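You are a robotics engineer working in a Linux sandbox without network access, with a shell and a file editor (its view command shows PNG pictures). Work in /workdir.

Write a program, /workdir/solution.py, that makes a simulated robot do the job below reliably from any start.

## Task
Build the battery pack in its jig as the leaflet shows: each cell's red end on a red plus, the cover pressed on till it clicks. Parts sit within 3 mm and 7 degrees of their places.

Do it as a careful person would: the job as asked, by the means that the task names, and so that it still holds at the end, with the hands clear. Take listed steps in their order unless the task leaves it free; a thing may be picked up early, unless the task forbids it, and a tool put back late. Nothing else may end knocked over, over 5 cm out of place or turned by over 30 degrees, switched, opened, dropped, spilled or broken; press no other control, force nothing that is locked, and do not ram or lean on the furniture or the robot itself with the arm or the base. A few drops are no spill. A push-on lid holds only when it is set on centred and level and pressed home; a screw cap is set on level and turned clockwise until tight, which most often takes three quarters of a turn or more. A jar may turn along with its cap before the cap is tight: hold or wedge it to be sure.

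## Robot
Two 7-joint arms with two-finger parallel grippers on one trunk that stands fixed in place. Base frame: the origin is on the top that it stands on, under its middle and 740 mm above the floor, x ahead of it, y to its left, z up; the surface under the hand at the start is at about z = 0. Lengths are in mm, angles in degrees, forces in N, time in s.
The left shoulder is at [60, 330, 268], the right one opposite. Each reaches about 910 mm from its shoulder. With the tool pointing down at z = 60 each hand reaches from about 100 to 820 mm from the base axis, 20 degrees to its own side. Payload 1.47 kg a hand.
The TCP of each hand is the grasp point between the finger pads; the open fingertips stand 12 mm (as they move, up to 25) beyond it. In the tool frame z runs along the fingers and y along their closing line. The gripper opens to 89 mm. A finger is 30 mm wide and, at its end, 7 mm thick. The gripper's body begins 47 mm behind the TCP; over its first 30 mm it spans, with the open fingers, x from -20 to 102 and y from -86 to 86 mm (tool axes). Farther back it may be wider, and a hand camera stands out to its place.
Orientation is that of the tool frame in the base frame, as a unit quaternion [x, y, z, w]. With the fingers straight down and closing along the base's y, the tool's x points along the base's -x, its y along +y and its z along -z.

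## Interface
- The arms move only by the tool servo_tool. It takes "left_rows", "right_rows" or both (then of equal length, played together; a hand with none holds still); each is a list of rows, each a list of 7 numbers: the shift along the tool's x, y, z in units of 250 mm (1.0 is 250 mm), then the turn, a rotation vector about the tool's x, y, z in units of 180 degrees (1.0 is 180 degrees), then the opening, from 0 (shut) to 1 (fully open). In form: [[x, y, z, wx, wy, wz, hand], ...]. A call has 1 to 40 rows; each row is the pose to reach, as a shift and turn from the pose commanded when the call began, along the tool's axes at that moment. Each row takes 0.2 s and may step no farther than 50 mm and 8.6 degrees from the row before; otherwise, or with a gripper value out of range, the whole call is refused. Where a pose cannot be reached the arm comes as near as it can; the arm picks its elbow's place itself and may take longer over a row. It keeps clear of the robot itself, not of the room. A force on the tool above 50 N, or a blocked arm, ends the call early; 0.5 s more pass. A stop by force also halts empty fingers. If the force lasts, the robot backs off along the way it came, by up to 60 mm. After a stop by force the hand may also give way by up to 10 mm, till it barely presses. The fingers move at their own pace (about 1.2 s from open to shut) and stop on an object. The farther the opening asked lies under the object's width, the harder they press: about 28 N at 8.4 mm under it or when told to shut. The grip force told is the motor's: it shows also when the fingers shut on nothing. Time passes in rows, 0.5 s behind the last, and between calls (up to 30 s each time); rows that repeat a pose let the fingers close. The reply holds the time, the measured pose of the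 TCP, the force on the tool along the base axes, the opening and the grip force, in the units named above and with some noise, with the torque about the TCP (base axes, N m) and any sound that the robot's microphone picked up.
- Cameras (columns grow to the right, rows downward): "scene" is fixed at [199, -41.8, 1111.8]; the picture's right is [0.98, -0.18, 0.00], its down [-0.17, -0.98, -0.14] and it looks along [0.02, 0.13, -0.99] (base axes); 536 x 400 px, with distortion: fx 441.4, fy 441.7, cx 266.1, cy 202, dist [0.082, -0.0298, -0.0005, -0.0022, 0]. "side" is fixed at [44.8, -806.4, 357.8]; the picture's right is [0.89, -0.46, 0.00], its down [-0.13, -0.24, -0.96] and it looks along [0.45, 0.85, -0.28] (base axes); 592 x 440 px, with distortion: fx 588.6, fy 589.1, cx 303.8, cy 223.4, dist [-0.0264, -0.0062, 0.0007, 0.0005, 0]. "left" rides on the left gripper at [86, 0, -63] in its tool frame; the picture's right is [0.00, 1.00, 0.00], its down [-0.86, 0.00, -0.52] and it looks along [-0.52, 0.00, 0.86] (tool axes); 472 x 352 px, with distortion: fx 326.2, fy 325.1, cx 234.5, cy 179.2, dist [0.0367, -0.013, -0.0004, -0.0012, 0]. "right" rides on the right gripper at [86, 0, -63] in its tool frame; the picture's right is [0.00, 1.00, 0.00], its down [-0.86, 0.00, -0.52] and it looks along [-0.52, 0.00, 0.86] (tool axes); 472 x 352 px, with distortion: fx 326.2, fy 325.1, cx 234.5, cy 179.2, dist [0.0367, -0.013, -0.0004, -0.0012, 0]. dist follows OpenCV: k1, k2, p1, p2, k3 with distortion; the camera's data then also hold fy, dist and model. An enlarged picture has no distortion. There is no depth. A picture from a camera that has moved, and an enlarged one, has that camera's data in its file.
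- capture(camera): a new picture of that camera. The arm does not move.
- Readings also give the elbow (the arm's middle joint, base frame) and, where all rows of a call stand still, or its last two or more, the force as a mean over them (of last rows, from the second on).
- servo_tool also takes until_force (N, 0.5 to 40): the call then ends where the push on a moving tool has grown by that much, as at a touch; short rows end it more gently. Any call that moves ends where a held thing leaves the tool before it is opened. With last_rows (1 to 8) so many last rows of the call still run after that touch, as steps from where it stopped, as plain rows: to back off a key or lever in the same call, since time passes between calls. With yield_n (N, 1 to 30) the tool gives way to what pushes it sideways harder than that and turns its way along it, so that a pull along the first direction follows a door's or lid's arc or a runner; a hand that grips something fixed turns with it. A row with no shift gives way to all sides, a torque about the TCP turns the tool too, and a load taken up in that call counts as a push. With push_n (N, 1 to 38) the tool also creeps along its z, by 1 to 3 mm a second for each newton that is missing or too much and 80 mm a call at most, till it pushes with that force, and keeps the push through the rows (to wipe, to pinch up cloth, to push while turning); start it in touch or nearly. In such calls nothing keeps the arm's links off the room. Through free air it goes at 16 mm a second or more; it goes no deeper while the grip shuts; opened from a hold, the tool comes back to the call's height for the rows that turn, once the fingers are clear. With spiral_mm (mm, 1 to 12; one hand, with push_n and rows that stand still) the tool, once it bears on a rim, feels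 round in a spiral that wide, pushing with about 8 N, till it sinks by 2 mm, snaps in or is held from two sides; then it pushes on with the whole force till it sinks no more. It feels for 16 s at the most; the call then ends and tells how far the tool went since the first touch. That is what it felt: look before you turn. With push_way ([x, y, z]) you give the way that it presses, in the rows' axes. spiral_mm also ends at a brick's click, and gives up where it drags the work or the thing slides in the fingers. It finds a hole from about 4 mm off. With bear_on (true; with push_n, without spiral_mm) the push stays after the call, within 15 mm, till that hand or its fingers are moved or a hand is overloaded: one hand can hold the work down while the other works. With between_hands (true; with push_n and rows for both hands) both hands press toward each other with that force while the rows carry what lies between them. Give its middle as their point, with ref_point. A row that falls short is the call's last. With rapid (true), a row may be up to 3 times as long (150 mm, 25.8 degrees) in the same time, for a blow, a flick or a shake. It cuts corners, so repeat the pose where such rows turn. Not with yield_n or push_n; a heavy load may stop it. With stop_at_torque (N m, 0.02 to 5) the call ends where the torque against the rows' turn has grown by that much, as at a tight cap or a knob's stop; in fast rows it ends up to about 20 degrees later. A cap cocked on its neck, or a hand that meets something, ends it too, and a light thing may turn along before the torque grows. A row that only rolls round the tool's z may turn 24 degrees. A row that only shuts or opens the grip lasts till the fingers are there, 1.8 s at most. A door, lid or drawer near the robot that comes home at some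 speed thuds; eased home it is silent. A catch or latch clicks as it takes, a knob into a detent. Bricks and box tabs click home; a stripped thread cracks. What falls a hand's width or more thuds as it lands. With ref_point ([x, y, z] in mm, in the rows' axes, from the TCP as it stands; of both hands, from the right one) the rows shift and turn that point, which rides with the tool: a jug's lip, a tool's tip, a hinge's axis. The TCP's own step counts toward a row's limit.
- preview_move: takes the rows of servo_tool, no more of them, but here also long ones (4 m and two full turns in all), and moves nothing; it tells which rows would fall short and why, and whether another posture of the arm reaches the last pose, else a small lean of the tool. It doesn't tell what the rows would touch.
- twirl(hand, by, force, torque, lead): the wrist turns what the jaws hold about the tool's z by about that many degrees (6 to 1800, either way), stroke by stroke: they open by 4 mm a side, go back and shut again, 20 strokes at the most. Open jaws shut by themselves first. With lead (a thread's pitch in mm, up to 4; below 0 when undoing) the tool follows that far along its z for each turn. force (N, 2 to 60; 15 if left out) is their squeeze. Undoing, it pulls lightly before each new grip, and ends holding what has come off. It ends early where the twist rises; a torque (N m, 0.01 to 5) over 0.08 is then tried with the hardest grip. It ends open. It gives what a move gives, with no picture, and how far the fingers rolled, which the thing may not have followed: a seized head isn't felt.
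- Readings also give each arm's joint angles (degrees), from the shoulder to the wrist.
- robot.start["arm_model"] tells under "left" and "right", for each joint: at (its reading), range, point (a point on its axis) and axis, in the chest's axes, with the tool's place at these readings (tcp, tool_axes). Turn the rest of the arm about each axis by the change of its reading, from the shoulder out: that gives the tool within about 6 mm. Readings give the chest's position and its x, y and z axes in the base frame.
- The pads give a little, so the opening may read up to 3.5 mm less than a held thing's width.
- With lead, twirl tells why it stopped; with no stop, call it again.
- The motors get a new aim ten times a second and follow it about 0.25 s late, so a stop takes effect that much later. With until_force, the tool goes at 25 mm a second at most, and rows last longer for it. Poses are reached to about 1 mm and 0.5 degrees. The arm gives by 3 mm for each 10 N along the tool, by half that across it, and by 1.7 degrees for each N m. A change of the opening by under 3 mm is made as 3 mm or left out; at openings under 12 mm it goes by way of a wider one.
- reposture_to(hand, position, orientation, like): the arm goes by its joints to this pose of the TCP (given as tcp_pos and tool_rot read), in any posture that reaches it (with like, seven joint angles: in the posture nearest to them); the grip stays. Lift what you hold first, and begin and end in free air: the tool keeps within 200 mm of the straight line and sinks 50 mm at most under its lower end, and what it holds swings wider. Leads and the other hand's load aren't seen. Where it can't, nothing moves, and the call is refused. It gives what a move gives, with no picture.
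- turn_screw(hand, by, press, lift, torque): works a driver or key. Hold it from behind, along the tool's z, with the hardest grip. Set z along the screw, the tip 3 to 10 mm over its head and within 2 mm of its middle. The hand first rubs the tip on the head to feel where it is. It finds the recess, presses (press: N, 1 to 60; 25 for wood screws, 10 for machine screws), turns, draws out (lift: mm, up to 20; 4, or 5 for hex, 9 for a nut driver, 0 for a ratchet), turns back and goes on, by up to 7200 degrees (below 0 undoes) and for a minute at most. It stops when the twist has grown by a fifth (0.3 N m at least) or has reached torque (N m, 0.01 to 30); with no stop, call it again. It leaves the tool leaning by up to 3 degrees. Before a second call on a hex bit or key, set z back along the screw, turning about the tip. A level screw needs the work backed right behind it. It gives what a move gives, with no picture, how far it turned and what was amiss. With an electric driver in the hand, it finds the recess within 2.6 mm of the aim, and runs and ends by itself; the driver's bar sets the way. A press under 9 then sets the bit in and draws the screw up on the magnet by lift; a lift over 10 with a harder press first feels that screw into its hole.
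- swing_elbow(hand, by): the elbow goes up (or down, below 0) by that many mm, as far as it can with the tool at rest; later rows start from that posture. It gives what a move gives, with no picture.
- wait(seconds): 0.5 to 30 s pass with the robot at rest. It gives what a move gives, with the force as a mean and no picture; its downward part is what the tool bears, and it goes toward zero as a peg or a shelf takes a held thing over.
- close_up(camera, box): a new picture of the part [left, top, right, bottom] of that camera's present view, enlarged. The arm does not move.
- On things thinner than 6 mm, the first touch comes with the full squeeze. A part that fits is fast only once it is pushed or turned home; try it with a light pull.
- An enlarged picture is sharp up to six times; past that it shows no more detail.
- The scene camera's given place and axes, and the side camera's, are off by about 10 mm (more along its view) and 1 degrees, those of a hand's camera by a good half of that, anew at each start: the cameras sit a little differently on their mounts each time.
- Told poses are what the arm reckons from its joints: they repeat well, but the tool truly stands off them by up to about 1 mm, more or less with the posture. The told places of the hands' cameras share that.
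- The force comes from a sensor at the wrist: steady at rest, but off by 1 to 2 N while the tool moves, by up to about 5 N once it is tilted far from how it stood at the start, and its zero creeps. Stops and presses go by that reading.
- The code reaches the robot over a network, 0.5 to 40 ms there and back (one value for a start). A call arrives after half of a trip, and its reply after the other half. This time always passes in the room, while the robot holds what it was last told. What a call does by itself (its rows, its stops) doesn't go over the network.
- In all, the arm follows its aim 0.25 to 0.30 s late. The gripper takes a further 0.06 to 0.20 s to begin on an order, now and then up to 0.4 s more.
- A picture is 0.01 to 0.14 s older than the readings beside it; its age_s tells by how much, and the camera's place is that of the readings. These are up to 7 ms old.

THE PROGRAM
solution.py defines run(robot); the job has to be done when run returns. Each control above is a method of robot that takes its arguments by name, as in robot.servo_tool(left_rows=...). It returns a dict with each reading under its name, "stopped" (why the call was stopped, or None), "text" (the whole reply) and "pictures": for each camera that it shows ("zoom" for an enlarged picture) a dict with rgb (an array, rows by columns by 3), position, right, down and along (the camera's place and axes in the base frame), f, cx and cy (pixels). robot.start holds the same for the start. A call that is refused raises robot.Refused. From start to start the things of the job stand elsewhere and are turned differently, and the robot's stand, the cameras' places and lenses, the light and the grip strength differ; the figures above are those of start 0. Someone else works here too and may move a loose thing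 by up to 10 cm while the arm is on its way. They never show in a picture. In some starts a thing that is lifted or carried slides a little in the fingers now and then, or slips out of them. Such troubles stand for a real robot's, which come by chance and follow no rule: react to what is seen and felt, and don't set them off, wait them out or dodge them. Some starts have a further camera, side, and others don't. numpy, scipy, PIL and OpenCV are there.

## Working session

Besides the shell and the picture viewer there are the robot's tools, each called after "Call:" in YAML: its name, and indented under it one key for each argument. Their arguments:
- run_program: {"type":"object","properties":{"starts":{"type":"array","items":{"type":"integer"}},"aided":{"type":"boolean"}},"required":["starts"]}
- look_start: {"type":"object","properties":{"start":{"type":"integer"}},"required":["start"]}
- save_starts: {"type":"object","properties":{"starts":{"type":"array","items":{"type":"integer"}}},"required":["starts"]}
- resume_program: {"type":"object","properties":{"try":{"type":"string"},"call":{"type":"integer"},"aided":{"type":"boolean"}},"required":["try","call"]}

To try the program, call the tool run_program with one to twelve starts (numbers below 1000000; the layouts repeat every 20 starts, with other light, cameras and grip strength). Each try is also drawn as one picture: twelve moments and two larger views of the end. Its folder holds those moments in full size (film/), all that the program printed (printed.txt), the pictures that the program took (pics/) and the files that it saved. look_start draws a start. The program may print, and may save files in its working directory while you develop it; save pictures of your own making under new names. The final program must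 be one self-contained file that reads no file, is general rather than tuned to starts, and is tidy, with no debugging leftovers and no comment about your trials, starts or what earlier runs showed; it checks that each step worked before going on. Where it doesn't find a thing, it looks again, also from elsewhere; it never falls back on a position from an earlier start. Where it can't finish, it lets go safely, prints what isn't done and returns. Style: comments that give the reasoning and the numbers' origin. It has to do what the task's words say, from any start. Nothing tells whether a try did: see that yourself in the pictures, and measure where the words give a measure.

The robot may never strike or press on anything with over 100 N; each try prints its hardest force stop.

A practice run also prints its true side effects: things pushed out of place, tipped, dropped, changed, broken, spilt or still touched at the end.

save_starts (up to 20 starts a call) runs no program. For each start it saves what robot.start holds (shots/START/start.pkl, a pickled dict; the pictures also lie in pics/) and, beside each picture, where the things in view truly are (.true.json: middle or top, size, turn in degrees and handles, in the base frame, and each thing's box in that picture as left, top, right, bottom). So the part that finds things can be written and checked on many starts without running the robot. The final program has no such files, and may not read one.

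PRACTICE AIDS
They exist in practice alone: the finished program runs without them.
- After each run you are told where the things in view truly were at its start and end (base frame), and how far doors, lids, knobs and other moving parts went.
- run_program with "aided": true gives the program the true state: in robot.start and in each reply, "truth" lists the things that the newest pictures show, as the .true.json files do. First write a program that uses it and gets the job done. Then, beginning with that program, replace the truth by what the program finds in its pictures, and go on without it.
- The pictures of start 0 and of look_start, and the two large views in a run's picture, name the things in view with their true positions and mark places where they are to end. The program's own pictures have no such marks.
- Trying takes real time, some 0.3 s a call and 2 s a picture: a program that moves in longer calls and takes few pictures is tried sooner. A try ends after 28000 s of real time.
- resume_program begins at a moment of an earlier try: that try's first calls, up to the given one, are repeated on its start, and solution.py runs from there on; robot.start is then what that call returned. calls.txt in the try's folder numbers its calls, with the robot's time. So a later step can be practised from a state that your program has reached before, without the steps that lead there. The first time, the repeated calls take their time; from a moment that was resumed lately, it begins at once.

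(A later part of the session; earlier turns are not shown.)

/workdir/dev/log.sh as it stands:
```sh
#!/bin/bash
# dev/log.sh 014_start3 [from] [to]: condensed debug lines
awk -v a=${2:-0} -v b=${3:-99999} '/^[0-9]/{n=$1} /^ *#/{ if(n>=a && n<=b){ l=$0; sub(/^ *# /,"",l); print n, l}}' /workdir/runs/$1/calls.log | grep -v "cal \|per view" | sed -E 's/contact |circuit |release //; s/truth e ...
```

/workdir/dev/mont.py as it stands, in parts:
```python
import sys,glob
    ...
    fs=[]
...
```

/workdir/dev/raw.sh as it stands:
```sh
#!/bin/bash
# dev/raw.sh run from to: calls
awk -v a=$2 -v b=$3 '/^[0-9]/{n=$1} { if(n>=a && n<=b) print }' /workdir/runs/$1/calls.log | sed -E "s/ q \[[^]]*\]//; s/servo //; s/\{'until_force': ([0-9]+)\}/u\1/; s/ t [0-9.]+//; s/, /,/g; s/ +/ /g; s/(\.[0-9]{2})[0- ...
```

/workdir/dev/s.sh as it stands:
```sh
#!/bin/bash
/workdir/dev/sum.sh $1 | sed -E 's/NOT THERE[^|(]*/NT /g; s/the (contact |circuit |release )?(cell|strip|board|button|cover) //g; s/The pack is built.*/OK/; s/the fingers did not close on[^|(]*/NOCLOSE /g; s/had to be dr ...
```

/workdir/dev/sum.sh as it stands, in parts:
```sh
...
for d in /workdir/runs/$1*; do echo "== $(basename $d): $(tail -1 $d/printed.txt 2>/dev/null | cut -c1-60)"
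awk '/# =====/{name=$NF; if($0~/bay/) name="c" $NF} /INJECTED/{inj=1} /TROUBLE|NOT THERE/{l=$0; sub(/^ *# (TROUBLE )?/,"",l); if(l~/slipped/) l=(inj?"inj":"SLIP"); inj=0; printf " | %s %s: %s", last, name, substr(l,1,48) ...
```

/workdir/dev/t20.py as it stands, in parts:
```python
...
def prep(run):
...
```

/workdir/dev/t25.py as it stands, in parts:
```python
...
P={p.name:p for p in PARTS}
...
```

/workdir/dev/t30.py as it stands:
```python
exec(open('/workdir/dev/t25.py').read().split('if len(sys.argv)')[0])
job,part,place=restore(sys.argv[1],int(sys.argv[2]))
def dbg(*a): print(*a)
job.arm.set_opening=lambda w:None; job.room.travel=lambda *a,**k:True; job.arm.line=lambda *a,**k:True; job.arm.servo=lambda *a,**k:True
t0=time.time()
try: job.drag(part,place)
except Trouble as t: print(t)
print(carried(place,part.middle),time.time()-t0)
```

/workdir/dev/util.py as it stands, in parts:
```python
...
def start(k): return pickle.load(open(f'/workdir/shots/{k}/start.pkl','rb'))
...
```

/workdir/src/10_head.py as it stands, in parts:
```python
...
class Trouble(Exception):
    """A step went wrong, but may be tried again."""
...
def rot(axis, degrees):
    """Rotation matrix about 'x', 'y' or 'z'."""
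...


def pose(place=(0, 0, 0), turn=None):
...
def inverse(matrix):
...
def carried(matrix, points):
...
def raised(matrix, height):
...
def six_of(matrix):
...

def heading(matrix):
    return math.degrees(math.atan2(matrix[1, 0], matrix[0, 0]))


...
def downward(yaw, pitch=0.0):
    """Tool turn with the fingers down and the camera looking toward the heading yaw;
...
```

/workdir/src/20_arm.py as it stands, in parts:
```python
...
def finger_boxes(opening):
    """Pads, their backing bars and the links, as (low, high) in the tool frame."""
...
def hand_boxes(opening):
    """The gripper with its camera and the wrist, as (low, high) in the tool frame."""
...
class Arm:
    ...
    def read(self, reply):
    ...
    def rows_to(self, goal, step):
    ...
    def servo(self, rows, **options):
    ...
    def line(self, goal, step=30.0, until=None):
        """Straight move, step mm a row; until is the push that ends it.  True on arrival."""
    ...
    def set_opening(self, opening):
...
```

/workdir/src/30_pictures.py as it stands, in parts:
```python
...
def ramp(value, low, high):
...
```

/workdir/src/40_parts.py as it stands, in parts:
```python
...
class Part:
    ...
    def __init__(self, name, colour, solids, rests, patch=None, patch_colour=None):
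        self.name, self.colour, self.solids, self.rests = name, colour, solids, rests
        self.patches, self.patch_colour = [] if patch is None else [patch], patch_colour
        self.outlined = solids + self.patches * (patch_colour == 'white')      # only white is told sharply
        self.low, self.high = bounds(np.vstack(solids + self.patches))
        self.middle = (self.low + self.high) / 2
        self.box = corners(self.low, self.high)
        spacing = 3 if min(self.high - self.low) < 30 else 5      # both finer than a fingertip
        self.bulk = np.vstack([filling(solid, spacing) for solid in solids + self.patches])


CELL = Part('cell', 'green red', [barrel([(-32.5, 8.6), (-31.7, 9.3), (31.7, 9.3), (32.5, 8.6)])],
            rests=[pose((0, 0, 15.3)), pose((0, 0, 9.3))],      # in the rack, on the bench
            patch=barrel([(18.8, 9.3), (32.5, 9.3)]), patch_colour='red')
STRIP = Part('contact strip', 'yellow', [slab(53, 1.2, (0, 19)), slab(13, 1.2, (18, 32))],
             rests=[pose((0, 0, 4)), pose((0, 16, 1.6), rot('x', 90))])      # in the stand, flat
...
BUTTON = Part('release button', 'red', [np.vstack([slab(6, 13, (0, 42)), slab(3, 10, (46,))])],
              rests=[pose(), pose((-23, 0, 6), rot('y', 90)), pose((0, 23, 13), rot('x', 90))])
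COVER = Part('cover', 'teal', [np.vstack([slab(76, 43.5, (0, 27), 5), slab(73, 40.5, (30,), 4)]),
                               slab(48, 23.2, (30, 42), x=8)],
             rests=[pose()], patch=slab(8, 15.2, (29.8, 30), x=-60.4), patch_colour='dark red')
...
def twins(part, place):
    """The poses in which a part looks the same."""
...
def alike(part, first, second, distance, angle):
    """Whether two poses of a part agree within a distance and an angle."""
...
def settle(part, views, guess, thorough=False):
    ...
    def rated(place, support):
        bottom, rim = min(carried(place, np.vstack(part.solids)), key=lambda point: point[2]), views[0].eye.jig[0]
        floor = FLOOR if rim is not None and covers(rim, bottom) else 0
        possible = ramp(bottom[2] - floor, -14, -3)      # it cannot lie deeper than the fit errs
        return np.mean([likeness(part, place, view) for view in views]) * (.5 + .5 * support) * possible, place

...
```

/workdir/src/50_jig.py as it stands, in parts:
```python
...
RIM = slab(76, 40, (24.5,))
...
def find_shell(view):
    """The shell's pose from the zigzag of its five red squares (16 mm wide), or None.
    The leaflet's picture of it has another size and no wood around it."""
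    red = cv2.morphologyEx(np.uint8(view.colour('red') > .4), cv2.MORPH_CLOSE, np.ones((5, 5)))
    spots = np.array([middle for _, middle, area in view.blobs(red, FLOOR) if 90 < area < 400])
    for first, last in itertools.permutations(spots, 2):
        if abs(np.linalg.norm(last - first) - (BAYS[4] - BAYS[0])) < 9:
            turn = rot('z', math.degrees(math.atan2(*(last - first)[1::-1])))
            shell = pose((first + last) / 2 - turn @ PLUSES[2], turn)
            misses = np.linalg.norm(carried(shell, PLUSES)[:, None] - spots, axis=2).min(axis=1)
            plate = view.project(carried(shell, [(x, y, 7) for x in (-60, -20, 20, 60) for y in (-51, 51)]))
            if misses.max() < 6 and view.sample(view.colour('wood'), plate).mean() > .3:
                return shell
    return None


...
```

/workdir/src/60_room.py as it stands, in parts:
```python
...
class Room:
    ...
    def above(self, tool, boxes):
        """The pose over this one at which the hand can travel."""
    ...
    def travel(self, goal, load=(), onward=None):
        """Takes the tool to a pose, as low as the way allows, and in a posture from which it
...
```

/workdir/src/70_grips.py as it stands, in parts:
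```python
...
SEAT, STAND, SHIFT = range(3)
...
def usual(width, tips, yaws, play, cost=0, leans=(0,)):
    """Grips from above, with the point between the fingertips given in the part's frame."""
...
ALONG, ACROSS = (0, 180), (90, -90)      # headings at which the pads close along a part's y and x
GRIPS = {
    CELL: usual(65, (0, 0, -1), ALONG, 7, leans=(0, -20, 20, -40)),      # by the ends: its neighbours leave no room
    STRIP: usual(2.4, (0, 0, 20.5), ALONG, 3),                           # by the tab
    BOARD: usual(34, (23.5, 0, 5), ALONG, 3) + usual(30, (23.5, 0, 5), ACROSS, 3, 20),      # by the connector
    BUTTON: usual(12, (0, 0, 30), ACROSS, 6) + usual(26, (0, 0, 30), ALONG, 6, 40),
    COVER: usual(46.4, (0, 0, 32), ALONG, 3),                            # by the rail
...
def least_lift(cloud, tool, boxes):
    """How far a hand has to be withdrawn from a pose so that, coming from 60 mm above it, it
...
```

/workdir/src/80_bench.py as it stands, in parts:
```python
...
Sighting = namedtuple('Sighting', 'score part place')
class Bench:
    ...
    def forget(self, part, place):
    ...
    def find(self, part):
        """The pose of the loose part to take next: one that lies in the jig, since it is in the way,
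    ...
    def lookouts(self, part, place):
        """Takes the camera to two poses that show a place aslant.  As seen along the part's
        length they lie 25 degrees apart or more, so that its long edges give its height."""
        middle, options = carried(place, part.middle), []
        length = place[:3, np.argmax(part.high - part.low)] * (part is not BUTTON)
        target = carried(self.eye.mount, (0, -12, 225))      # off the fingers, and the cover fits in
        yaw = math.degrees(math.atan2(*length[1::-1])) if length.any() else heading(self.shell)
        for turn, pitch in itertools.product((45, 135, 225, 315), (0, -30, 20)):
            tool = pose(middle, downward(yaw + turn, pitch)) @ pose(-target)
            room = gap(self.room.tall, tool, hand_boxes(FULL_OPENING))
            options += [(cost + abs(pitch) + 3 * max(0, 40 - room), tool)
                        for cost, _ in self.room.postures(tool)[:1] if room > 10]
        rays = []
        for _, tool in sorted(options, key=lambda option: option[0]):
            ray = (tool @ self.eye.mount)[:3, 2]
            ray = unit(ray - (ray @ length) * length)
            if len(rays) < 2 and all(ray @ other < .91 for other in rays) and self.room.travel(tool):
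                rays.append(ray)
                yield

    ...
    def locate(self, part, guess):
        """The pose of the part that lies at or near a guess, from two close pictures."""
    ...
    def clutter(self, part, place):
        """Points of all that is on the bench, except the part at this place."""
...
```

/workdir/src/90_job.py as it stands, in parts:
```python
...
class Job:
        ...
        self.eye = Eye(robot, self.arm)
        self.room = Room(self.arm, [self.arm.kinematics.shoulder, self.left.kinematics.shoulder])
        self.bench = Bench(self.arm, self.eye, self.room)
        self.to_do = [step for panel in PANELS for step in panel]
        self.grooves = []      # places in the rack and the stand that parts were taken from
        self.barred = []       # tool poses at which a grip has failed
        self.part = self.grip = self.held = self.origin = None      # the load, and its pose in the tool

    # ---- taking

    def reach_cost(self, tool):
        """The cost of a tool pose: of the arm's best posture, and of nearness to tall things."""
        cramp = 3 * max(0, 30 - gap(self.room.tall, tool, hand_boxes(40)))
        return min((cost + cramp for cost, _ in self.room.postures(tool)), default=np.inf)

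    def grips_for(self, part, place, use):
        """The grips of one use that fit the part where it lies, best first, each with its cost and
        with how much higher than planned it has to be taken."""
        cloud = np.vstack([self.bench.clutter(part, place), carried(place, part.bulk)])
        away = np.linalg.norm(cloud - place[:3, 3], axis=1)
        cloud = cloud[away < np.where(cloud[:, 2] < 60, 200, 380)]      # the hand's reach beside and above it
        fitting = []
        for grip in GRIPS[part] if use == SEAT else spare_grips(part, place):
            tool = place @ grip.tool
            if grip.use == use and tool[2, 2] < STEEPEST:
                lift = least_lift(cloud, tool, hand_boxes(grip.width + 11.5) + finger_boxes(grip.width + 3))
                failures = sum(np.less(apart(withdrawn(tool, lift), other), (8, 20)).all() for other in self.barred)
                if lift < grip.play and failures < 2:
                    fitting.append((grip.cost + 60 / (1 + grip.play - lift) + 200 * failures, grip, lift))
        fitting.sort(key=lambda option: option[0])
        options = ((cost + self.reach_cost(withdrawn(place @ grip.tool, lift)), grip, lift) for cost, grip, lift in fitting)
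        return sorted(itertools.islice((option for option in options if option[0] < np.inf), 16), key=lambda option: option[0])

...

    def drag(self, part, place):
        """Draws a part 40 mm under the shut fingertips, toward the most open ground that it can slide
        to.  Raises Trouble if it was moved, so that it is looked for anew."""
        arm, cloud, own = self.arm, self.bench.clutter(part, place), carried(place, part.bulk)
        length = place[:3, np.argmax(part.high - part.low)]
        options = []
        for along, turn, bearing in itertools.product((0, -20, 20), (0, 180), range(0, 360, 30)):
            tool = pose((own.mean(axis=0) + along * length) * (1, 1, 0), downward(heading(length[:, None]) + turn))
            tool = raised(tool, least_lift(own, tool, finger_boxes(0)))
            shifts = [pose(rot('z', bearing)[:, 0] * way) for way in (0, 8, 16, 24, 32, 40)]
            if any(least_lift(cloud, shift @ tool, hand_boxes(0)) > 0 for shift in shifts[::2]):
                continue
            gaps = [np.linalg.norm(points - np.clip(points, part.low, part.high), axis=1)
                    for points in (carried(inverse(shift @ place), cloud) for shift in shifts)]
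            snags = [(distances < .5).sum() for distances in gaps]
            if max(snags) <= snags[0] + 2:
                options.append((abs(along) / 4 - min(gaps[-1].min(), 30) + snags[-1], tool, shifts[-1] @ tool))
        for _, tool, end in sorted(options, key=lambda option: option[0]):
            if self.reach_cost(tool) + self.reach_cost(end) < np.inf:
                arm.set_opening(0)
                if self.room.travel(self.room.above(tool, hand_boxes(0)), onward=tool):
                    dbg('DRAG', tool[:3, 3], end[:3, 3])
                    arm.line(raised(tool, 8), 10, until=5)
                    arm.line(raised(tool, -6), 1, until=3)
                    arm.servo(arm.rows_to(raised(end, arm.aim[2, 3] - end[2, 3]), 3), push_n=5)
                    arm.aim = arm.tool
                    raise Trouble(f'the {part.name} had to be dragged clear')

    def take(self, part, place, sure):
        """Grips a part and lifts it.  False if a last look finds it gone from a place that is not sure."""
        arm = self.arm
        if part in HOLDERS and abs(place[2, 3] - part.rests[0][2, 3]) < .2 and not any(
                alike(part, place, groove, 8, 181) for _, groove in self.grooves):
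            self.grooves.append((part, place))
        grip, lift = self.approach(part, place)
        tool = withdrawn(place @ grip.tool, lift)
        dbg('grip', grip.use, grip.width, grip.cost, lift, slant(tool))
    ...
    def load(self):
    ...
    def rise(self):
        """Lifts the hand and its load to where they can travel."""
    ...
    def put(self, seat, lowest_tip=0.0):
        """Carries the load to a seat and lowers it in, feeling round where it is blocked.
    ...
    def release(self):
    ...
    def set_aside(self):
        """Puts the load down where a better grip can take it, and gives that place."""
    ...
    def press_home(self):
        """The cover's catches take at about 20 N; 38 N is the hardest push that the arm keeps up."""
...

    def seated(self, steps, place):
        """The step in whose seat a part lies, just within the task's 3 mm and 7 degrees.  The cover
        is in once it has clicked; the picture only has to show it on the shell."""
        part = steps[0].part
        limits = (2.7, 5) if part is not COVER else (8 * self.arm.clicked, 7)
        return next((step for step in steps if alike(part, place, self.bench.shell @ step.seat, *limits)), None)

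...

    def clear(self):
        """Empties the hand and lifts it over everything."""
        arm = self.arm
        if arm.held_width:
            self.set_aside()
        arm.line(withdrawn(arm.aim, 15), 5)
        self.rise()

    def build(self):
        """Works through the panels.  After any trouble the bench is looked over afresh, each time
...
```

```bash
cd /workdir && dev/s.sh 017
```

```text
== 017_start13: OK
 | 180 c5: NOCLOSE | 216 c2: NT | 370 strip: inj | 399 strip: NT (409 g1 w26 2) | 420 strip: inj (449 g1 w26 0) | 518 board: inj | 628 button: inj | 680 cover: inj
  extra: c2 1
== 017_start14: OK
 | 286 strip: inj | 373 strip: inj (402 g1 w26 15) | 413 strip: SLIP | 442 strip: NT (452 g1 w26 15) | 547 board: inj | 634 button: inj | 677 button: inj (706 g1 w12 30) | 812 cover: inj
  extra: c1 2 button 2
== 017_start17: OK
 | 191 c2: SLIP (223 g1 w18.6 0) | 315 c4: SLIP (358 g1 w18.6 0) | 454 strip: inj | 498 strip: inj | 539 strip: SLIP (571 g2 w26 15) (607 g1 w26 30) | 619 strip: inj (695 g1 w26 45) | 753 board: inj | 804 board: inj | 895 cover: inj | 939 cover: SLIP
  extra:
== 017_start18: OK
 | 280 strip: inj | 409 board: inj | 496 button: inj (528 g2 w26 6) | 542 button: inj (571 g1 w26 30) | 664 cover: inj
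  extra: c2 1
== 017_start20: OK
 | 149 c5: SLIP | 306 c2: the way into its seat is blocked | 438 strip: inj | 489 strip: inj | 522 strip: NT | 529 strip: NT | 592 board: inj | 637 board: inj | 724 button: inj (763 g1 w46.4 30) (777 g1 w46.4 30) | 789 cover: inj (821 g1 w46.4 30) (835 g1 w46.4 30)
  extra: c2 13 c4 1
== 017_start36: OK
 (247 g1 w18.6 0) | 342 strip: inj | 395 strip: inj | 491 board: inj | 536 board: inj | 625 button: inj (657 g1 w26 30) | 711 button: inj (782 g1 w46.4 15) | 796 cover: inj
  extra:
```

```bash
cd /workdir && W=120 dev/log.sh 017_start20 140 400 | grep -v "loose\|hand\|near" | awk '/lowered/{n++; if(n>3 && n<14) next} {print}' | head -40; ls runs/017_start20/ | grep -c fit; python3 dev/mont.py 017_start20 3 1 .8 'fit018[0-9]*locate' 'fit039*locate' 'fit040*locate'
```

```text
149 TROUBLE it slipped out of the fingers
149 ===== the cell in bay 5
178 locate cell 0.58 E [0.9 0.3 0.3] yaw -0.5 tilt 90
181 grip 0 65 0 0.0 0.00
203 lowered (0, 0) [-0.36 -0.17 6.87] 6.73 [0.3 -0.2 -0.7]
214 locate cell 0.75 E [-0.6 -0. -0.3] yaw -0.8 tilt 90
214 SEAT [0.17 0.18 -0.66 -0.29 0. -0.32]
214 ===== the cell in bay 2
221 locate cell 0.53 E [-0.9 0.4 -1.7] yaw 179.4 tilt 90
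224 grip 0 65 20 3.76 20.00
246 lowered (0, 0) [-0.69 -0.15 22.44] 5.78 [0.6 0.5 0.5]
249 lowered (0, 1) [1.31 1.07 23.04] 5.78 [0.5 0.5 -0.2]
282 lowered (0, -2) [1.81 -1.64 21.54] 5.78 [0.3 0.4 0.2]
282 ASIDE
282 spots [(-163, [263.0, 236.0, 15.0], 99, 0), (-154, [263.0, 236.0, 15.0], -81, 0), (-152, [258.0, 268.0, 15.0], 99, 0
292 lowered (0, 0) [-0.71 0.06 3.18] 0 [0.3 0.3 -1.3]
295 lowered (0, 1) [-0.17 0.99 -1.02] 0 [0.8 1.3 0.3]
306 locate cell 0.59 E [0.5 0.6 0.3] yaw 179.5 tilt 90
306 TROUBLE the way into its seat is blocked
306 ===== the cell in bay 2
335 locate cell 0.71 E [0.8 -0.1 0.3] yaw 179.4 tilt 90
338 grip 0 65 0 0.0 0.00
359 lowered (0, 0) [0.02 -0.22 7.02] 7.02 [0.3 0. -0.6]
370 locate cell 0.8 E [-0.3 0.3 -0.1] yaw 179.6 tilt 90
370 SEAT [-0.06 -0.37 -0.47 -0.01 -0. 0.05]
370 ===== the cell in bay 4
377 locate cell 0.58 E [0.5 0.4 0.3] yaw 179.6 tilt 90
380 grip 0 65 0 0.0 0.00
112Traceback (most recent call last):
  File "/workdir/dev/mont.py", line 17, in <module>
    mont(fs,cols,scale=scale,gamma=g); print([f.split('/')[-1] for f in fs])
    ~~~~^^^^^^^^^^^^^^^^^^^^^^^^^^^^^
  File "/workdir/dev/mont.py", line 6, in mont
    w=max(i.width for i in ims);h=max(i.height for i in ims)
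ValueError: max() iterable argument is empty
```

View /workdir/pics/m.png

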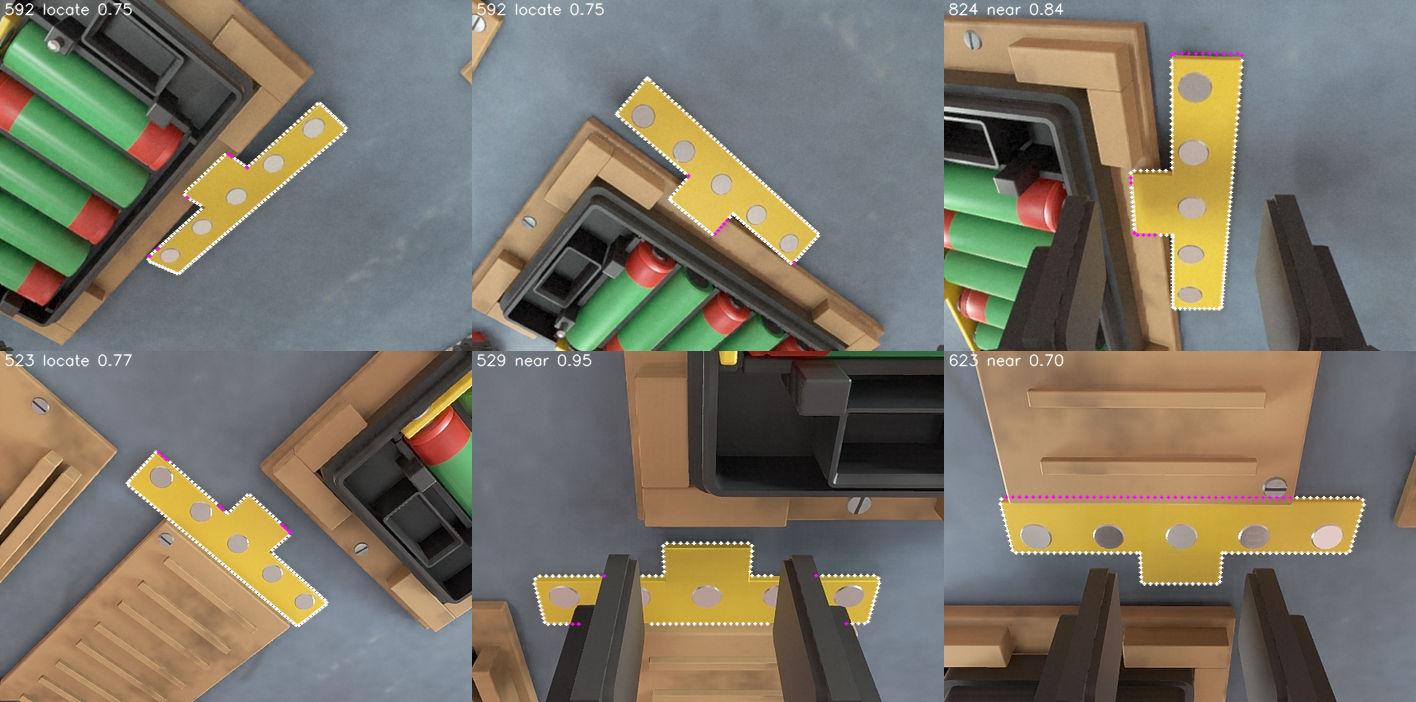

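```bash
cd /workdir && W=120 dev/log.sh 017_start20 221 246; dev/raw.sh 017_start20 230 246; python3 dev/mont.py 017_start20 3 .9 .8 'fit0178*' 'fit0221*' 'fit02[234][2-9]*hand' 'fit024[0-5]*hand'  'fit04[0-2]*locate'
```

```text
221 locate cell 0.53 E [-0.9 0.4 -1.7] yaw 179.4 tilt 90
224 grip 0 65 20 3.76 20.00
227 near cell 0.63 [0.57 0.23 0.01 -0. -0. 0.24] E [-0.6 -0.2 -1.6] yaw 179.6 tilt 90
234 hand cell 0.52 [0.03 -0.15 -0.03 -0.14 0. 0.35] E [0.2 -0.3 -1.6] yaw 179.3 tilt 90
243 hand cell 0.49 [-0.19 -0.02 -0.01 0.13 0. -0.1] E [0. 1.1 -1.2] yaw 178.5 tilt 90
246 lowered (0, 0) [-0.69 -0.15 22.44] 5.78 [0.6 0.5 0.5]
230 u3 [250.4,309.0,34.2] f [0.4,0.1,-0.3] w 74.9 0.1 
231 [250.5,308.9,34.4] f [0.5,-0.5,0.2] w 65.3 25.7 
232 wait {'seconds': 0.5} [250.5,308.9,34.4] f [0.8,-0.3,0.4] w 65.3 25.7 
233 wait {'seconds': 0.5} [250.5,308.8,34.4] f [0.6,-0.1,0.3] w 65.3 25.7 
234 close_u {'box': [97,153,363,352]} 
 # hand cell 0.52 [ 0.03 -0.15 -0.03 -0.14 0. 0.35] truth err [ 0.2 -0.3 -1.6] yaw 179.3 tilt 90
235 [250.7,309.2,58.4] f [0.4,0.1,-1.5] w 65.3 26.1 
236 [249.9,308.9,85.7] f [0.1,0.0,-1.4] w 65.3 25.4 
237 [256.2,123.1,88.9] f [0.2,0.3,-1.3] w 65.3 25.6 
238 [256.0,87.7,85.1] f [0.1,0.4,-1.4] w 65.3 25.9 
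239 repos [256.1,87.0,85.2] f [0.3,0.1,-1.3] w 65.3 25.2 
240 preview every row is in reach
241 u8 [255.6,88.2,63.1] f [0.2,0.6,2.2] w 65.3 25.6 
242 wait {'seconds': 0.5} [255.7,88.1,63.1] f [0.1,0.6,2.1] w 65.3 25.8 
243 close_u {'box': [94,150,365,352]} 
 # hand cell 0.49 [-0.19 -0.02 -0.01 0.13 0. -0.1 ] truth err [ 0. 1.1 -1.2] yaw 178.5 tilt 90
244 [255.7,88.1,63.1] f [0.2,0.8,2.2] w 65.3 26.2 
245 u8 [255.7,88.8,62.5] f [-0.4,1.5,4.8] w 65.3 25.5 
246 u3 [255.8,87.9,62.1] f [0.6,0.5,0.5] w 65.3 26.1 stopped in row 4 (right hand): the force on the tool changed by as much as wa
 # lowered (0,0) [-0.69 -0.15 22.44] 5.78 [0.6 0.5 0.5]
['fit0178_019_locate.png', 'fit0178_020_locate.png', 'fit0221_026_locate.png', 'fit0221_027_locate.png', 'fit0234_029_hand.png', 'fit0243_030_hand.png', 'fit0243_030_hand.png', 'fit0415_046_locate.png', 'fit0415_047_locate.png', 'fit0422_048_locate.png', 'fit0422_049_locate.png']
```

View /workdir/pics/m.png

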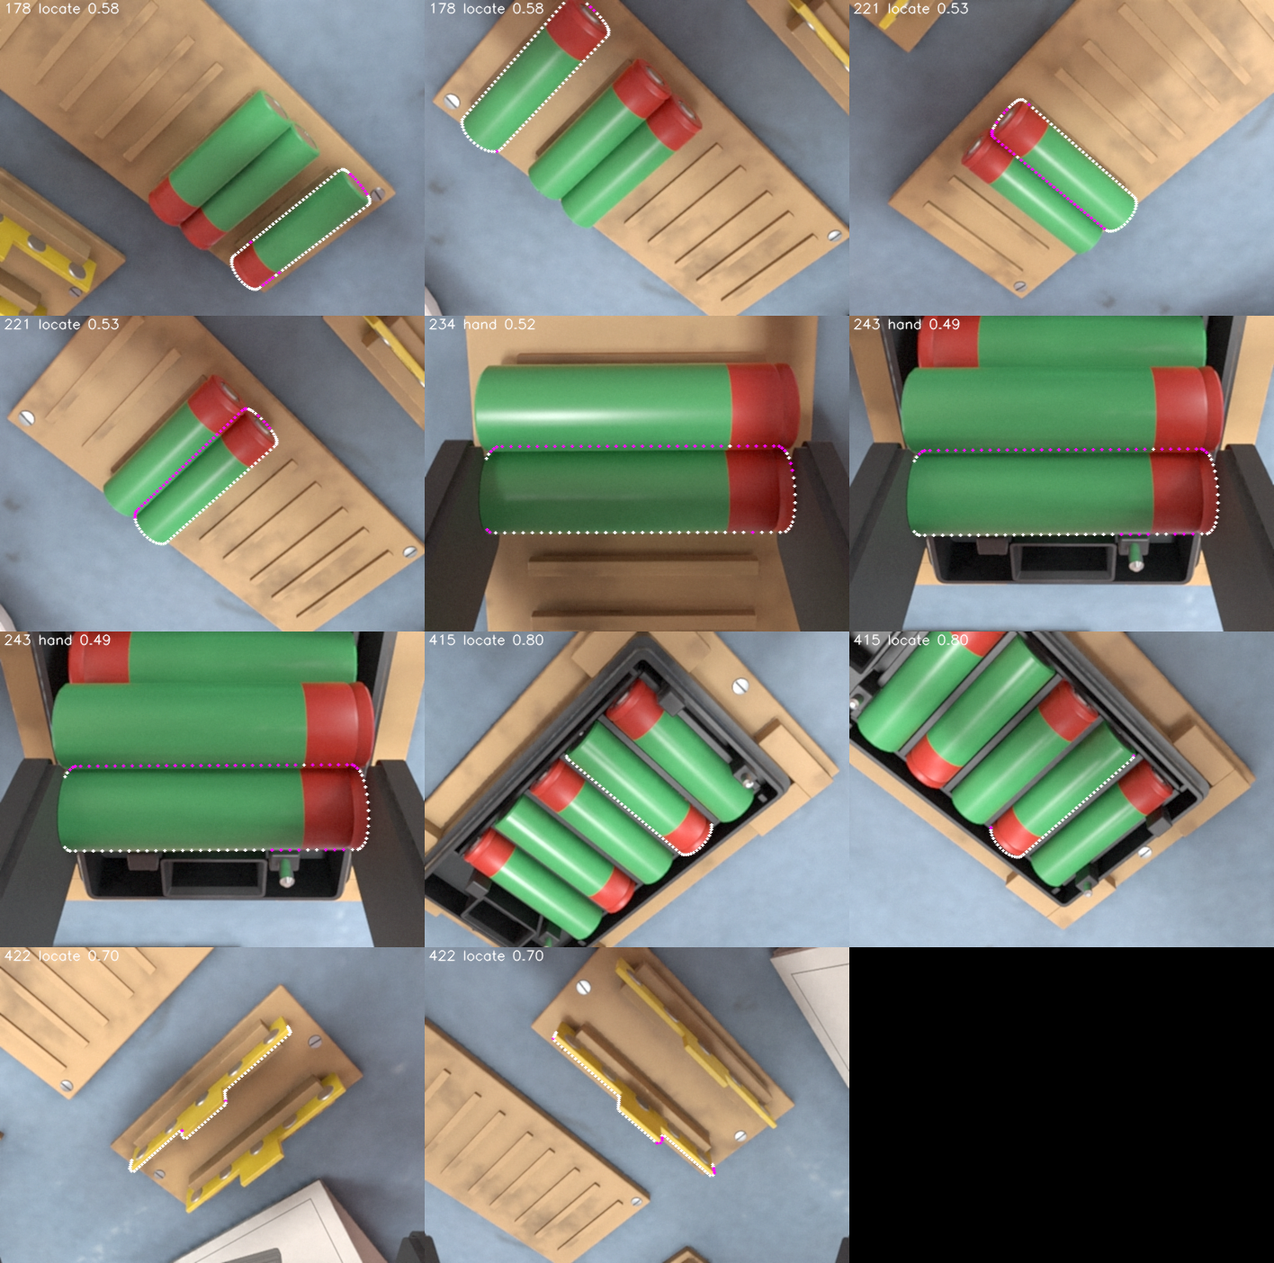

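```bash
cd /workdir && python3 - <<'EOF'
def sub(p,a,b):
    s=open(p).read(); assert s.count(a)==1,(p,a,s.count(a)); open(p,'w').write(s.replace(a,b))
sub('src/70_grips.py','''    CELL: usual(65, (0, 0, -1), ALONG, 7, leans=(0, -20, 20, -40)),      # by the ends: its neighbours leave no room
''','''    CELL: usual(65, (0, 0, -1), ALONG, 7, leans=(0, -20, 20, -40))       # by the ends: its neighbours leave no room;
    + usual(65, (9, 0, -1), ALONG, 7, 30) + usual(65, (-9, 0, -1), ALONG, 7, 30),      # off centre where one touches it
''')
sub('src/90_job.py','''        cloud = np.vstack([self.bench.clutter(part, place), carried(place, part.bulk)])
''','''        cloud, own = self.bench.clutter(part, place), carried(place, part.bulk)
''')
sub('src/90_job.py','''                lift = least_lift(cloud, tool, hand_boxes(grip.width + 11.5) + finger_boxes(grip.width + 3))
''','''                # The fingers open 10 mm wider than the part, and must not shut on a neighbour as well.
                lift = max(least_lift(points, tool, hand_boxes(grip.width + 11.5) + finger_boxes(grip.width + shut))
                           for points, shut in ((own, 3), (cloud, -4)))
''')
EOF
python3 dev/t25.py 017_start20 221 | head -4; W=130 dev/log.sh 017_start13 160 216; dev/raw.sh 017_start13 174 180; W=130 dev/log.sh 017_start20 760 789;  python3 dev/mont.py 017_start13 3 .9 .8 'fit01[67]*'
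```

```text
 [249.05 316.37  15.35  -0.     0.   -81.59]
use 0 5 0.2s
  -40 w 65 slant 0 own 0 head 98 lift 0.0/7.0 [] 0.0s
  -35 w 65 slant 0 own 0 head -82 lift 0.0/7.0 [] 0.0s
168 locate cell 0.68 E [0. 0.1 0.5] yaw 0.4 tilt 83
168 SEAT [0.59 -0.13 4.1 5.56 -0.01 -0.2]
171 grip 0 65 0 5.17 5.56
174 near cell 0.9 [0.28 -0.15 0.03 0. 0.16 1.65] E [-0.1 -0.2 0.5] yaw 2.1 tilt 83
180 TROUBLE the fingers did not close on the cell
180 ===== the cell in bay 5
202 loose [cell 0.76 [317, -129, 22] -81 0] [board 0.70 [483, -438, 6] 6 0] [cell 0.67 [298, 184, 15] -81 0] [cell 0.67 [295, 217,
209 locate cell 0.7 E [-0.3 -0.6 0.6] yaw 0.8 tilt 90
209 ===== the cell in bay 2
216 locate cell 0.06 E [-2.6 9.3 25.6] yaw -9.1 tilt 90
216 NOT THERE the cell is not where it was expected
174 close_u {'box': [107,124,347,302]} 
 # near cell 0.9 [ 0.28 -0.15 0.03 0. 0.16 1.65] truth err [-0.1 -0.2 0.5] yaw 2.1 tilt 83
175 [312.9,-130.7,60.8] f [-0.7,0.3,-0.7] w 74.8 0.0 
176 u5 [313.9,-129.7,52.3] f [-0.4,-0.3,-0.2] w 74.8 0.0 
177 u3 [314.9,-129.4,46.1] f [-1.0,0.3,0.1] w 75.2 0.0 stopped in row 8 (right hand): the force on the tool changed by as much as 
178 [312.3,-129.4,48.2] f [-8.7,-0.9,9.2] w 57.3 5.5 
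179 wait {'seconds': 0.5} [312.3,-129.4,48.2] f [-8.8,-0.7,8.9] w 57.3 5.7 
180 [311.4,-129.4,48.8] f [-0.8,0.1,-0.7] w 75.2 0.0 
 # TROUBLE the fingers did not close on the cell
 # ===== the cell in bay 5
760 locate cover 0.83 E [0.3 0.2 -1.6] yaw -0.6 tilt 0
763 grip 1 46.4 38.5 2.77 30.00
766 near cover 0.35 [0.76 -0.64 -0.01 0. -0.01 -0.04] E [-0.7 0.3 -1.6] yaw -0.6 tilt 0
774 locate cover 0.83 E [0. -0.3 -1.8] yaw -0.6 tilt 0
777 grip 1 46.4 38.5 2.77 30.00
780 near cover 0.45 [-0.02 -0.49 -0.03 -0. -0.02 -0.34] E [-0.2 0.2 -1.9] yaw -1.0 tilt 0
787 hand cover 0.58 [-0.1 -0.04 -0.12 0.42 0.03 -0.56] E [-0.4 -0.6 -1.7] yaw -0.7 tilt 0
788 INJECTED
789 TROUBLE it slipped out of the fingers
789 ===== the cover
['fit0168_020_locate.png', 'fit0168_021_locate.png', 'fit0174_022_near.png']
```

View /workdir/pics/m.png

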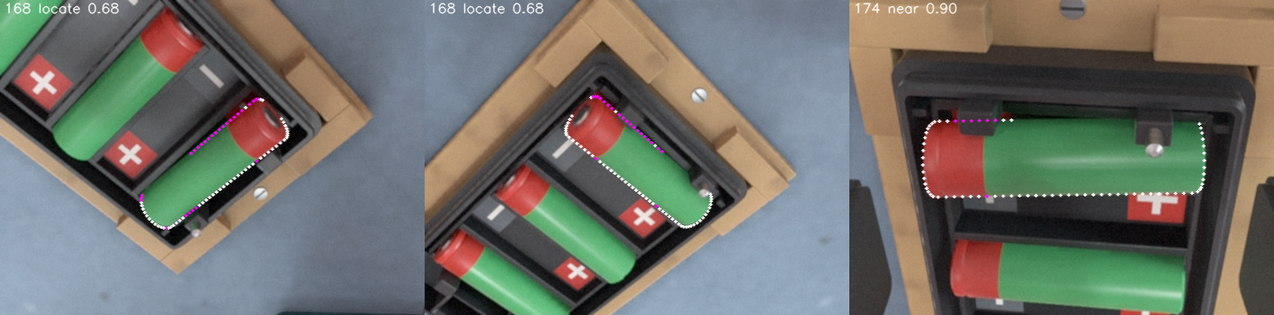

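```bash
cd /workdir && python3 - <<'EOF'
def sub(p,a,b):
    s=open(p).read(); assert s.count(a)==1,(p,a,s.count(a)); open(p,'w').write(s.replace(a,b))
sub('src/10_head.py','''def heading(matrix):
    return math.degrees(math.atan2(matrix[1, 0], matrix[0, 0]))
''','''def bearing(vector):
    return math.degrees(math.atan2(vector[1], vector[0]))


def heading(matrix):
    return bearing(matrix[:, 0])
''')
sub('src/50_jig.py','math.degrees(math.atan2(*(last - first)[1::-1]))','bearing(last - first)')
sub('src/80_bench.py','math.degrees(math.atan2(*length[1::-1]))','bearing(length)')
sub('src/80_bench.py','place[:3, np.argmax(part.high - part.low)]','place[:3, part.long_axis]')
sub('src/40_parts.py','''        self.middle = (self.low + self.high) / 2
''','''        self.middle, self.long_axis = (self.low + self.high) / 2, np.argmax(self.high - self.low)
''')
sub('src/40_parts.py','ramp(bottom[2] - floor, -14, -3)      # it cannot lie deeper than the fit errs','ramp(bottom[2] - floor, -14, 0)      # nothing lies under the bench or the floor')
s=open('src/90_job.py').read(); a=s.index('    def drag(self'); b=s.index('    def take(self')
s=s[:a]+s[b:]
s=s.replace('''    # ---- taking
''','''    # ---- working with the shut fingertips

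    def fingertips(self, part, place, offsets):
        """Tool poses at which the shut fingers rest on a part, these distances along it from its centre."""
        own, length = carried(place, part.bulk), place[:3, part.long_axis]
        for offset, turn in itertools.product(offsets, (0, 180)):
            tool = pose((own.mean(axis=0) + offset * length) * (1, 1, 0), downward(bearing(length) + turn))
            yield raised(tool, least_lift(own, tool, finger_boxes(0)))

    def touch(self, tool, force):
        """Brings the shut fingers down at a pose till they press with that force.  False if it is out of reach."""
        arm = self.arm
        arm.set_opening(0)
        if not self.room.travel(self.room.above(tool, hand_boxes(0)), onward=tool):
            return False
        if arm.line(raised(tool, 8), 10, until=5):
            arm.line(raised(tool, -9), 1, until=force)
        return True

    def drag(self, part, place):
        """Draws a part 40 mm toward the most open ground that it can slide to.  The rubber pads hold
        it better than the bench does.  Raises Trouble if it was moved, so that it is looked for anew."""
        arm, cloud, options = self.arm, self.bench.clutter(part, place), []
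        for direction in range(0, 360, 30):
            shifts = [pose(rot('z', direction)[:, 0] * way) for way in range(0, 41, 8)]
            gaps = [np.linalg.norm(points - np.clip(points, part.low, part.high), axis=1)
                    for points in (carried(inverse(shift @ place), cloud) for shift in shifts)]
            snags = [(distances < .5).sum() for distances in gaps]
            if max(snags) <= snags[0] + 2:
                options.append((snags[-1] - gaps[-1].min(), shifts))
        for _, shifts in sorted(options, key=lambda option: option[0]):
            for tool in self.fingertips(part, place, (0, -20, 20)):
                if (all(least_lift(cloud, shift @ tool, hand_boxes(0)) <= 0 for shift in shifts)
                        and self.reach_cost(shifts[-1] @ tool) < np.inf and self.touch(tool, 3)):
                    dbg('DRAG', tool[:3, 3], shifts[-1][:3, 3])
                    arm.servo(arm.rows_to(shifts[-1] @ arm.aim, 3), push_n=5)
                    arm.aim = arm.tool
                    raise Trouble(f'the {part.name} had to be dragged clear')

    def press_down(self, part, place):
        """Presses on the high end of a part that has caught in the mouth of its seat."""
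        toward_top = 10 * np.sign(place[2, part.long_axis]) * (part is not BUTTON)
        dbg('PRESS')
        any(self.touch(tool, 10) for tool in sorted(self.fingertips(part, place, [toward_top]), key=self.reach_cost))
        self.rise()

    # ---- taking
''')
a=s.index('    def seated(self'); b=s.index('    def clear(self')
s=s[:a]+'''    def seat_of(self, steps, place, distance, angle):
        """The step within this distance and angle of whose seat a part lies."""
        return next((step for step in steps if alike(step.part, place, self.bench.shell @ step.seat, distance, angle)), None)

    def advance(self, steps):
        """Gets one more part into one of these seats."""
        part, bench = steps[0].part, self.bench
        place, sure, pressed = bench.find(part), False, False
        for _ in range(7):
            # Just within the task's 3 mm and 7 degrees.  The cover is in once it has clicked; the
            # picture only has to show it on the shell.
            limits = (2.7, 5) if part is not COVER else (8 * self.arm.clicked, 7)
            if step := self.seat_of(steps, place, *limits):
                bench.forget(part, place)
                self.eye.packed.append((part, bench.shell @ step.seat))
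                self.to_do = [other for other in self.to_do if other is not step]
                return
            if part in (CELL, STRIP, BUTTON) and not pressed and self.seat_of(steps, place, 6, 10):
                self.press_down(part, place)
                place, pressed = bench.locate(part, place), True
                continue
            bench.balked.append(place)      # until it is lifted
            taken = self.take(part, place, sure)
            bench.balked.pop()
            if not taken:
                before, place = place, bench.locate(part, place)
                sure = alike(part, before, place, 3, 4)
                continue
            self.arm.clicked = sure = pressed = False
            seat = min(twins(part, bench.shell @ steps[0].seat), key=lambda twin: self.reach_cost(twin @ inverse(self.held)))
            if self.grip.use == SEAT and self.put(seat, RIM[0, 2] + 1):
                if part is COVER:
                    self.press_home()
                self.release()
                place = bench.locate(part, seat)
                dbg('SEAT', six_of(inverse(seat @ pose(part.middle)) @ place @ pose(part.middle)))
            else:
                place = bench.locate(part, self.set_aside())
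                if self.grip.use == SEAT:
                    raise Trouble('the way into its seat is blocked')
        raise Trouble('it would not go in')

'''+s[b:]
open('src/90_job.py','w').write(s)
EOF
python3 dev/t30.py 016_start6 592;  python3 dev/t30.py 016_start8 523; sed -i 's/\/# DRAG\/{/\/# PRESS\/{printf " (%s PRESS)", last} \/# DRAG\/{/' dev/sum.sh
cat > dev/resume.py <<'EOF'
# resumes in the middle of a try: the state at a take comes from _STATE
_init2 = Job.__init__
def _resume(self, robot):
    import base64
    S = _pk.loads(base64.b64decode(_STATE)); P = {p.name: p for p in GRIPS}
    first = type('R', (), {})(); first.start = dict(S['start']); first.start.update({k: v for k, v in robot.start.items() if k != 'pictures'})
    robot.start = S['start']; _init2(self, robot); self.arm.read(first.start); self.arm.aim = self.arm.tool; self.left.read(first.start); self.left.aim = self.left.tool
    b = self.bench; b.shell = S['shell']; b.loose = [Sighting(a, P[p], q) for a, p, q in S['loose']]; b.holders = S['holders']; self.room.tall = S['tall']; self.room.covered = S['covered']
    self.eye.packed = [(P[p], q) for p, q in S['packed']]; self.grooves = [(P[p], q) for p, q in S['grooves']]; self.eye.mount = S['mount']; self.eye.gains = S['gains']; self.eye.leaflets = S['leaflets']
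    self.to_do = [s for s in self.to_do if not any(k is s.part and np.allclose(q, b.shell @ s.seat) for k, q in self.eye.packed)]
Job.__init__ = _resume
EOF
cat > dev/mkresume.py <<'EOF'
# mkresume.py run call [plan]: builds a solution that resumes at the take at or before that call
__name__='x'; exec(open('/workdir/dev/t20.py').read())
import base64,subprocess
run,call=sys.argv[1],int(sys.argv[2]); S=pickle.load(open(f'/workdir/runs/{run}/states.pkl','rb')); k=max(k for k in S if k<=call); s=S[k]
log,arm,eye,views,room,shell=prep(run); f=[f for f in pickle.load(open(f'/workdir/runs/{run}/fits.pkl','rb')) if f[0]<=k][-1]
st={a:b for a,b in log[0][2].items() if a!='truth'}; st['pictures']={'right':dict(st['pictures']['right'])}; st['pictures']['right']['rgb']=np.zeros((352,472,3),np.uint8)
s.update(start=st,mount=f[6],gains=f[9],leaflets=eye.leaflets)
open('/tmp/res.py','w').write('_STATE = %r\n'%base64.b64encode(pickle.dumps(s))+open('/workdir/dev/resume.py').read())
subprocess.run(['/workdir/dev/build.sh',sys.argv[3] if len(sys.argv)>3 else 'dict()','/tmp/res.py']); print('call',k, log[k][2].get('time'))
EOF
python3 dev/mkresume.py 016_start6 592; grep -n "" runs/016_start6/calls.txt | sed -n '1,3p;592,600p' | cut -c1-120; grep -c INJECTED runs/016_start6/calls.log; dev/raw.sh 016_start6 590 592 | head -3; grep "^591 " runs/016_start6/calls.log
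```

```text
DRAG [372.61 -33.96  32.39] [40.  0.  0.]
the contact strip had to be dragged clear
[369.06 -34.25   5.77] 0.24458050727844238
DRAG [327.82 101.85  27.26] [ 34.64 -20.     0.  ]
the contact strip had to be dragged clear
[328.4   98.12   1.6 ] 0.25055551528930664
1747 solution.py
call 592 None
1:1 2.3 s reposture_to
2:2 3.8 s servo_tool
3:3 4.6 s servo_tool
592:592 928.6 s wait
593:593 928.6 s close_up
594:594 931.1 s reposture_to
595:595 932.1 s wait
596:596 932.1 s close_up
597:597 939.6 s servo_tool
598:598 940.3 s servo_tool
599:599 942.8 s wait
600:600 943.6 s servo_tool
4
590 repos [380.1,-21.9,137.7] f [0.0,0.0,-0.2] w 88.3 0.1 
591 wait {'seconds': 0.5} [379.9,-21.9,137.7] f [0.0,-0.1,0.0] w 88.3 0.0 
592 close_u {'box': [78,41,382,268]} 
591 wait {'seconds': 0.5} t 932.1 [379.9, -21.9, 137.7] f [0.0, -0.1, 0.0] w 88.3 0.0 q [34, 2, 10, 130, 0, 48, -5]  
```

Call:
resume_program:
  try: "016_start6"
  call: 595
  aided: true

```text
start 6: the program ran to its end; ended at 1918 s after 519 calls; force stops 0; side effects: none; picture: runs/018_start6/film.png
truly, at the start (base frame, mm): battery cell middle [292.0, 216.0, 15.0], turned -81.0 degrees; battery cell middle [298.0, 184.0, 15.0], turned -81.0 degrees; battery cell middle [303.0, 151.0, 15.0], turned -81.0 degrees; battery cell middle [308.0, 118.0, 15.0], turned -81.0 degrees; battery cell middle [313.0, 86.0, 15.0], turned -81.0 degrees; contact strip middle [392.0, 130.0, 20.0], turned -81.0 degrees; contact strip middle [432.0, 136.0, 20.0], turned -81.0 degrees; circuit board middle [486.0, -454.0, 7.0], turned 5.0 degrees; release button middle [206.0, -27.0, 23.0], turned -23.0 degrees; battery cover middle [324.0, -285.0, 21.0], turned 114.0 degrees; battery leaflet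 middle [618.0, -7.0, 133.0], turned -85.0 degrees; battery lower shell middle [308.0, -76.0, 22.0], turned -81.0 degrees
truly, at the end (base frame, mm): battery cell middle [306.0, -62.0, 19.0], turned 99.0 degrees; battery cell middle [317.0, -128.0, 19.0], turned 100.0 degrees; battery cell middle [310.0, -84.0, 19.0], turned -81.0 degrees; battery cell middle [303.0, -41.0, 19.0], turned -81.0 degrees; battery cell middle [314.0, -106.0, 19.0], turned 99.0 degrees; contact strip middle [274.0, -90.0, 26.0], turned 100.0 degrees; contact strip middle [345.0, -78.0, 26.0], turned 99.0 degrees; circuit board middle [310.0, -84.0, 37.0], turned -81.0 degrees; release button middle [299.0, -16.0, 33.0], turned -81.0 degrees; battery cover middle [308.0, -76.0, 39.0], turned -81.0 degrees; battery lower shell middle [308.0, -76.0, 22.0], turned -81.0 degrees; battery leaflet middle [618.0, -7.0, 133.0], turned -85.0 degrees
The pack is built and its cover has clicked.
```

```bash
cd /workdir && ls runs | tail -2; dev/s.sh 018; r=$(ls runs | tail -1); n=$(dev/log.sh $r | grep DRAG | head -1 | cut -d' ' -f1); dev/raw.sh $r $((n-3)) $((n+2)); W=130 dev/log.sh $r $n $((n+90)) | head -20
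```

```text
017_start36
018_start6
== 018_start6: OK
 (13 DRAG) | 14 strip: dragged (48 DRAG) | 49 strip: dragged (80 DRAG) | 81 strip: dragged (115 DRAG) | 116 strip: dragged (150 DRAG) | 151 strip: dragged (185 DRAG) | 186 strip: dragged (217 DRAG) | 218 strip: dragged (252 DRAG) | 253 strip: dragged (287 DRAG) | 288 strip: dragged (320 g1 w26 30)
  extra:
10 repos [372.7,-34.0,79.5] f [0.2,-0.1,0.1] w 0.0 20.6 
11 preview every row is in reach
12 u5 [372.6,-33.9,39.5] f [0.2,0.0,-0.2] w 0.0 20.5 
13 u3 [373.1,-33.7,30.8] f [0.4,0.3,0.6] w 0.0 20.9 stopped in row 11 (right hand): the force on the tool changed by as much as wa
 # DRAG [372.72 -34.21 32.17] [40. 0. 0.]
14 {'push_n': 5} [412.6,-33.6,24.2] f [-3.8,-0.4,6.2] w 0.0 20.9 
 # TROUBLE the contact strip had to be dragged clear
 # ===== the far contact strip
15 [413.3,-34.3,37.7] f [0.2,-0.4,0.2] w 0.0 20.8 
13 DRAG [372.72 -34.21 32.17] [40. 0. 0.]
14 TROUBLE the strip had to be dragged clear
14 ===== the far strip
36 loose [board 0.69 [486, -455, 6] 5 0] [strip 0.64 [368, -34, 2] -86 90] [cover 0.62 [324, -284, 21] 115 0] [button 0.69 [205, -
43 locate strip 0.75 E [0. 0.7 1.5] yaw 0.8 tilt 74
48 DRAG [372.56 -33.99 33.1] [40. 0. 0.]
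49 TROUBLE the strip had to be dragged clear
49 ===== the far strip
68 loose [cover 0.69 [324, -285, 21] 115 0] [board 0.68 [487, -455, 6] 5 0] [strip 0.65 [369, -35, 2] -86 90] [button 0.84 [205, -
75 locate strip 0.71 E [0.1 0.4 0.9] yaw -0.2 tilt 74
80 DRAG [372.7 -34.27 32.57] [40. 0. 0.]
81 TROUBLE the strip had to be dragged clear
81 ===== the far strip
103 loose [cover 0.68 [324, -284, 21] 115 0] [board 0.66 [485, -455, 7] 5 0] [strip 0.62 [368, -33, 2] -86 90] [button 0.69 [207, 
```

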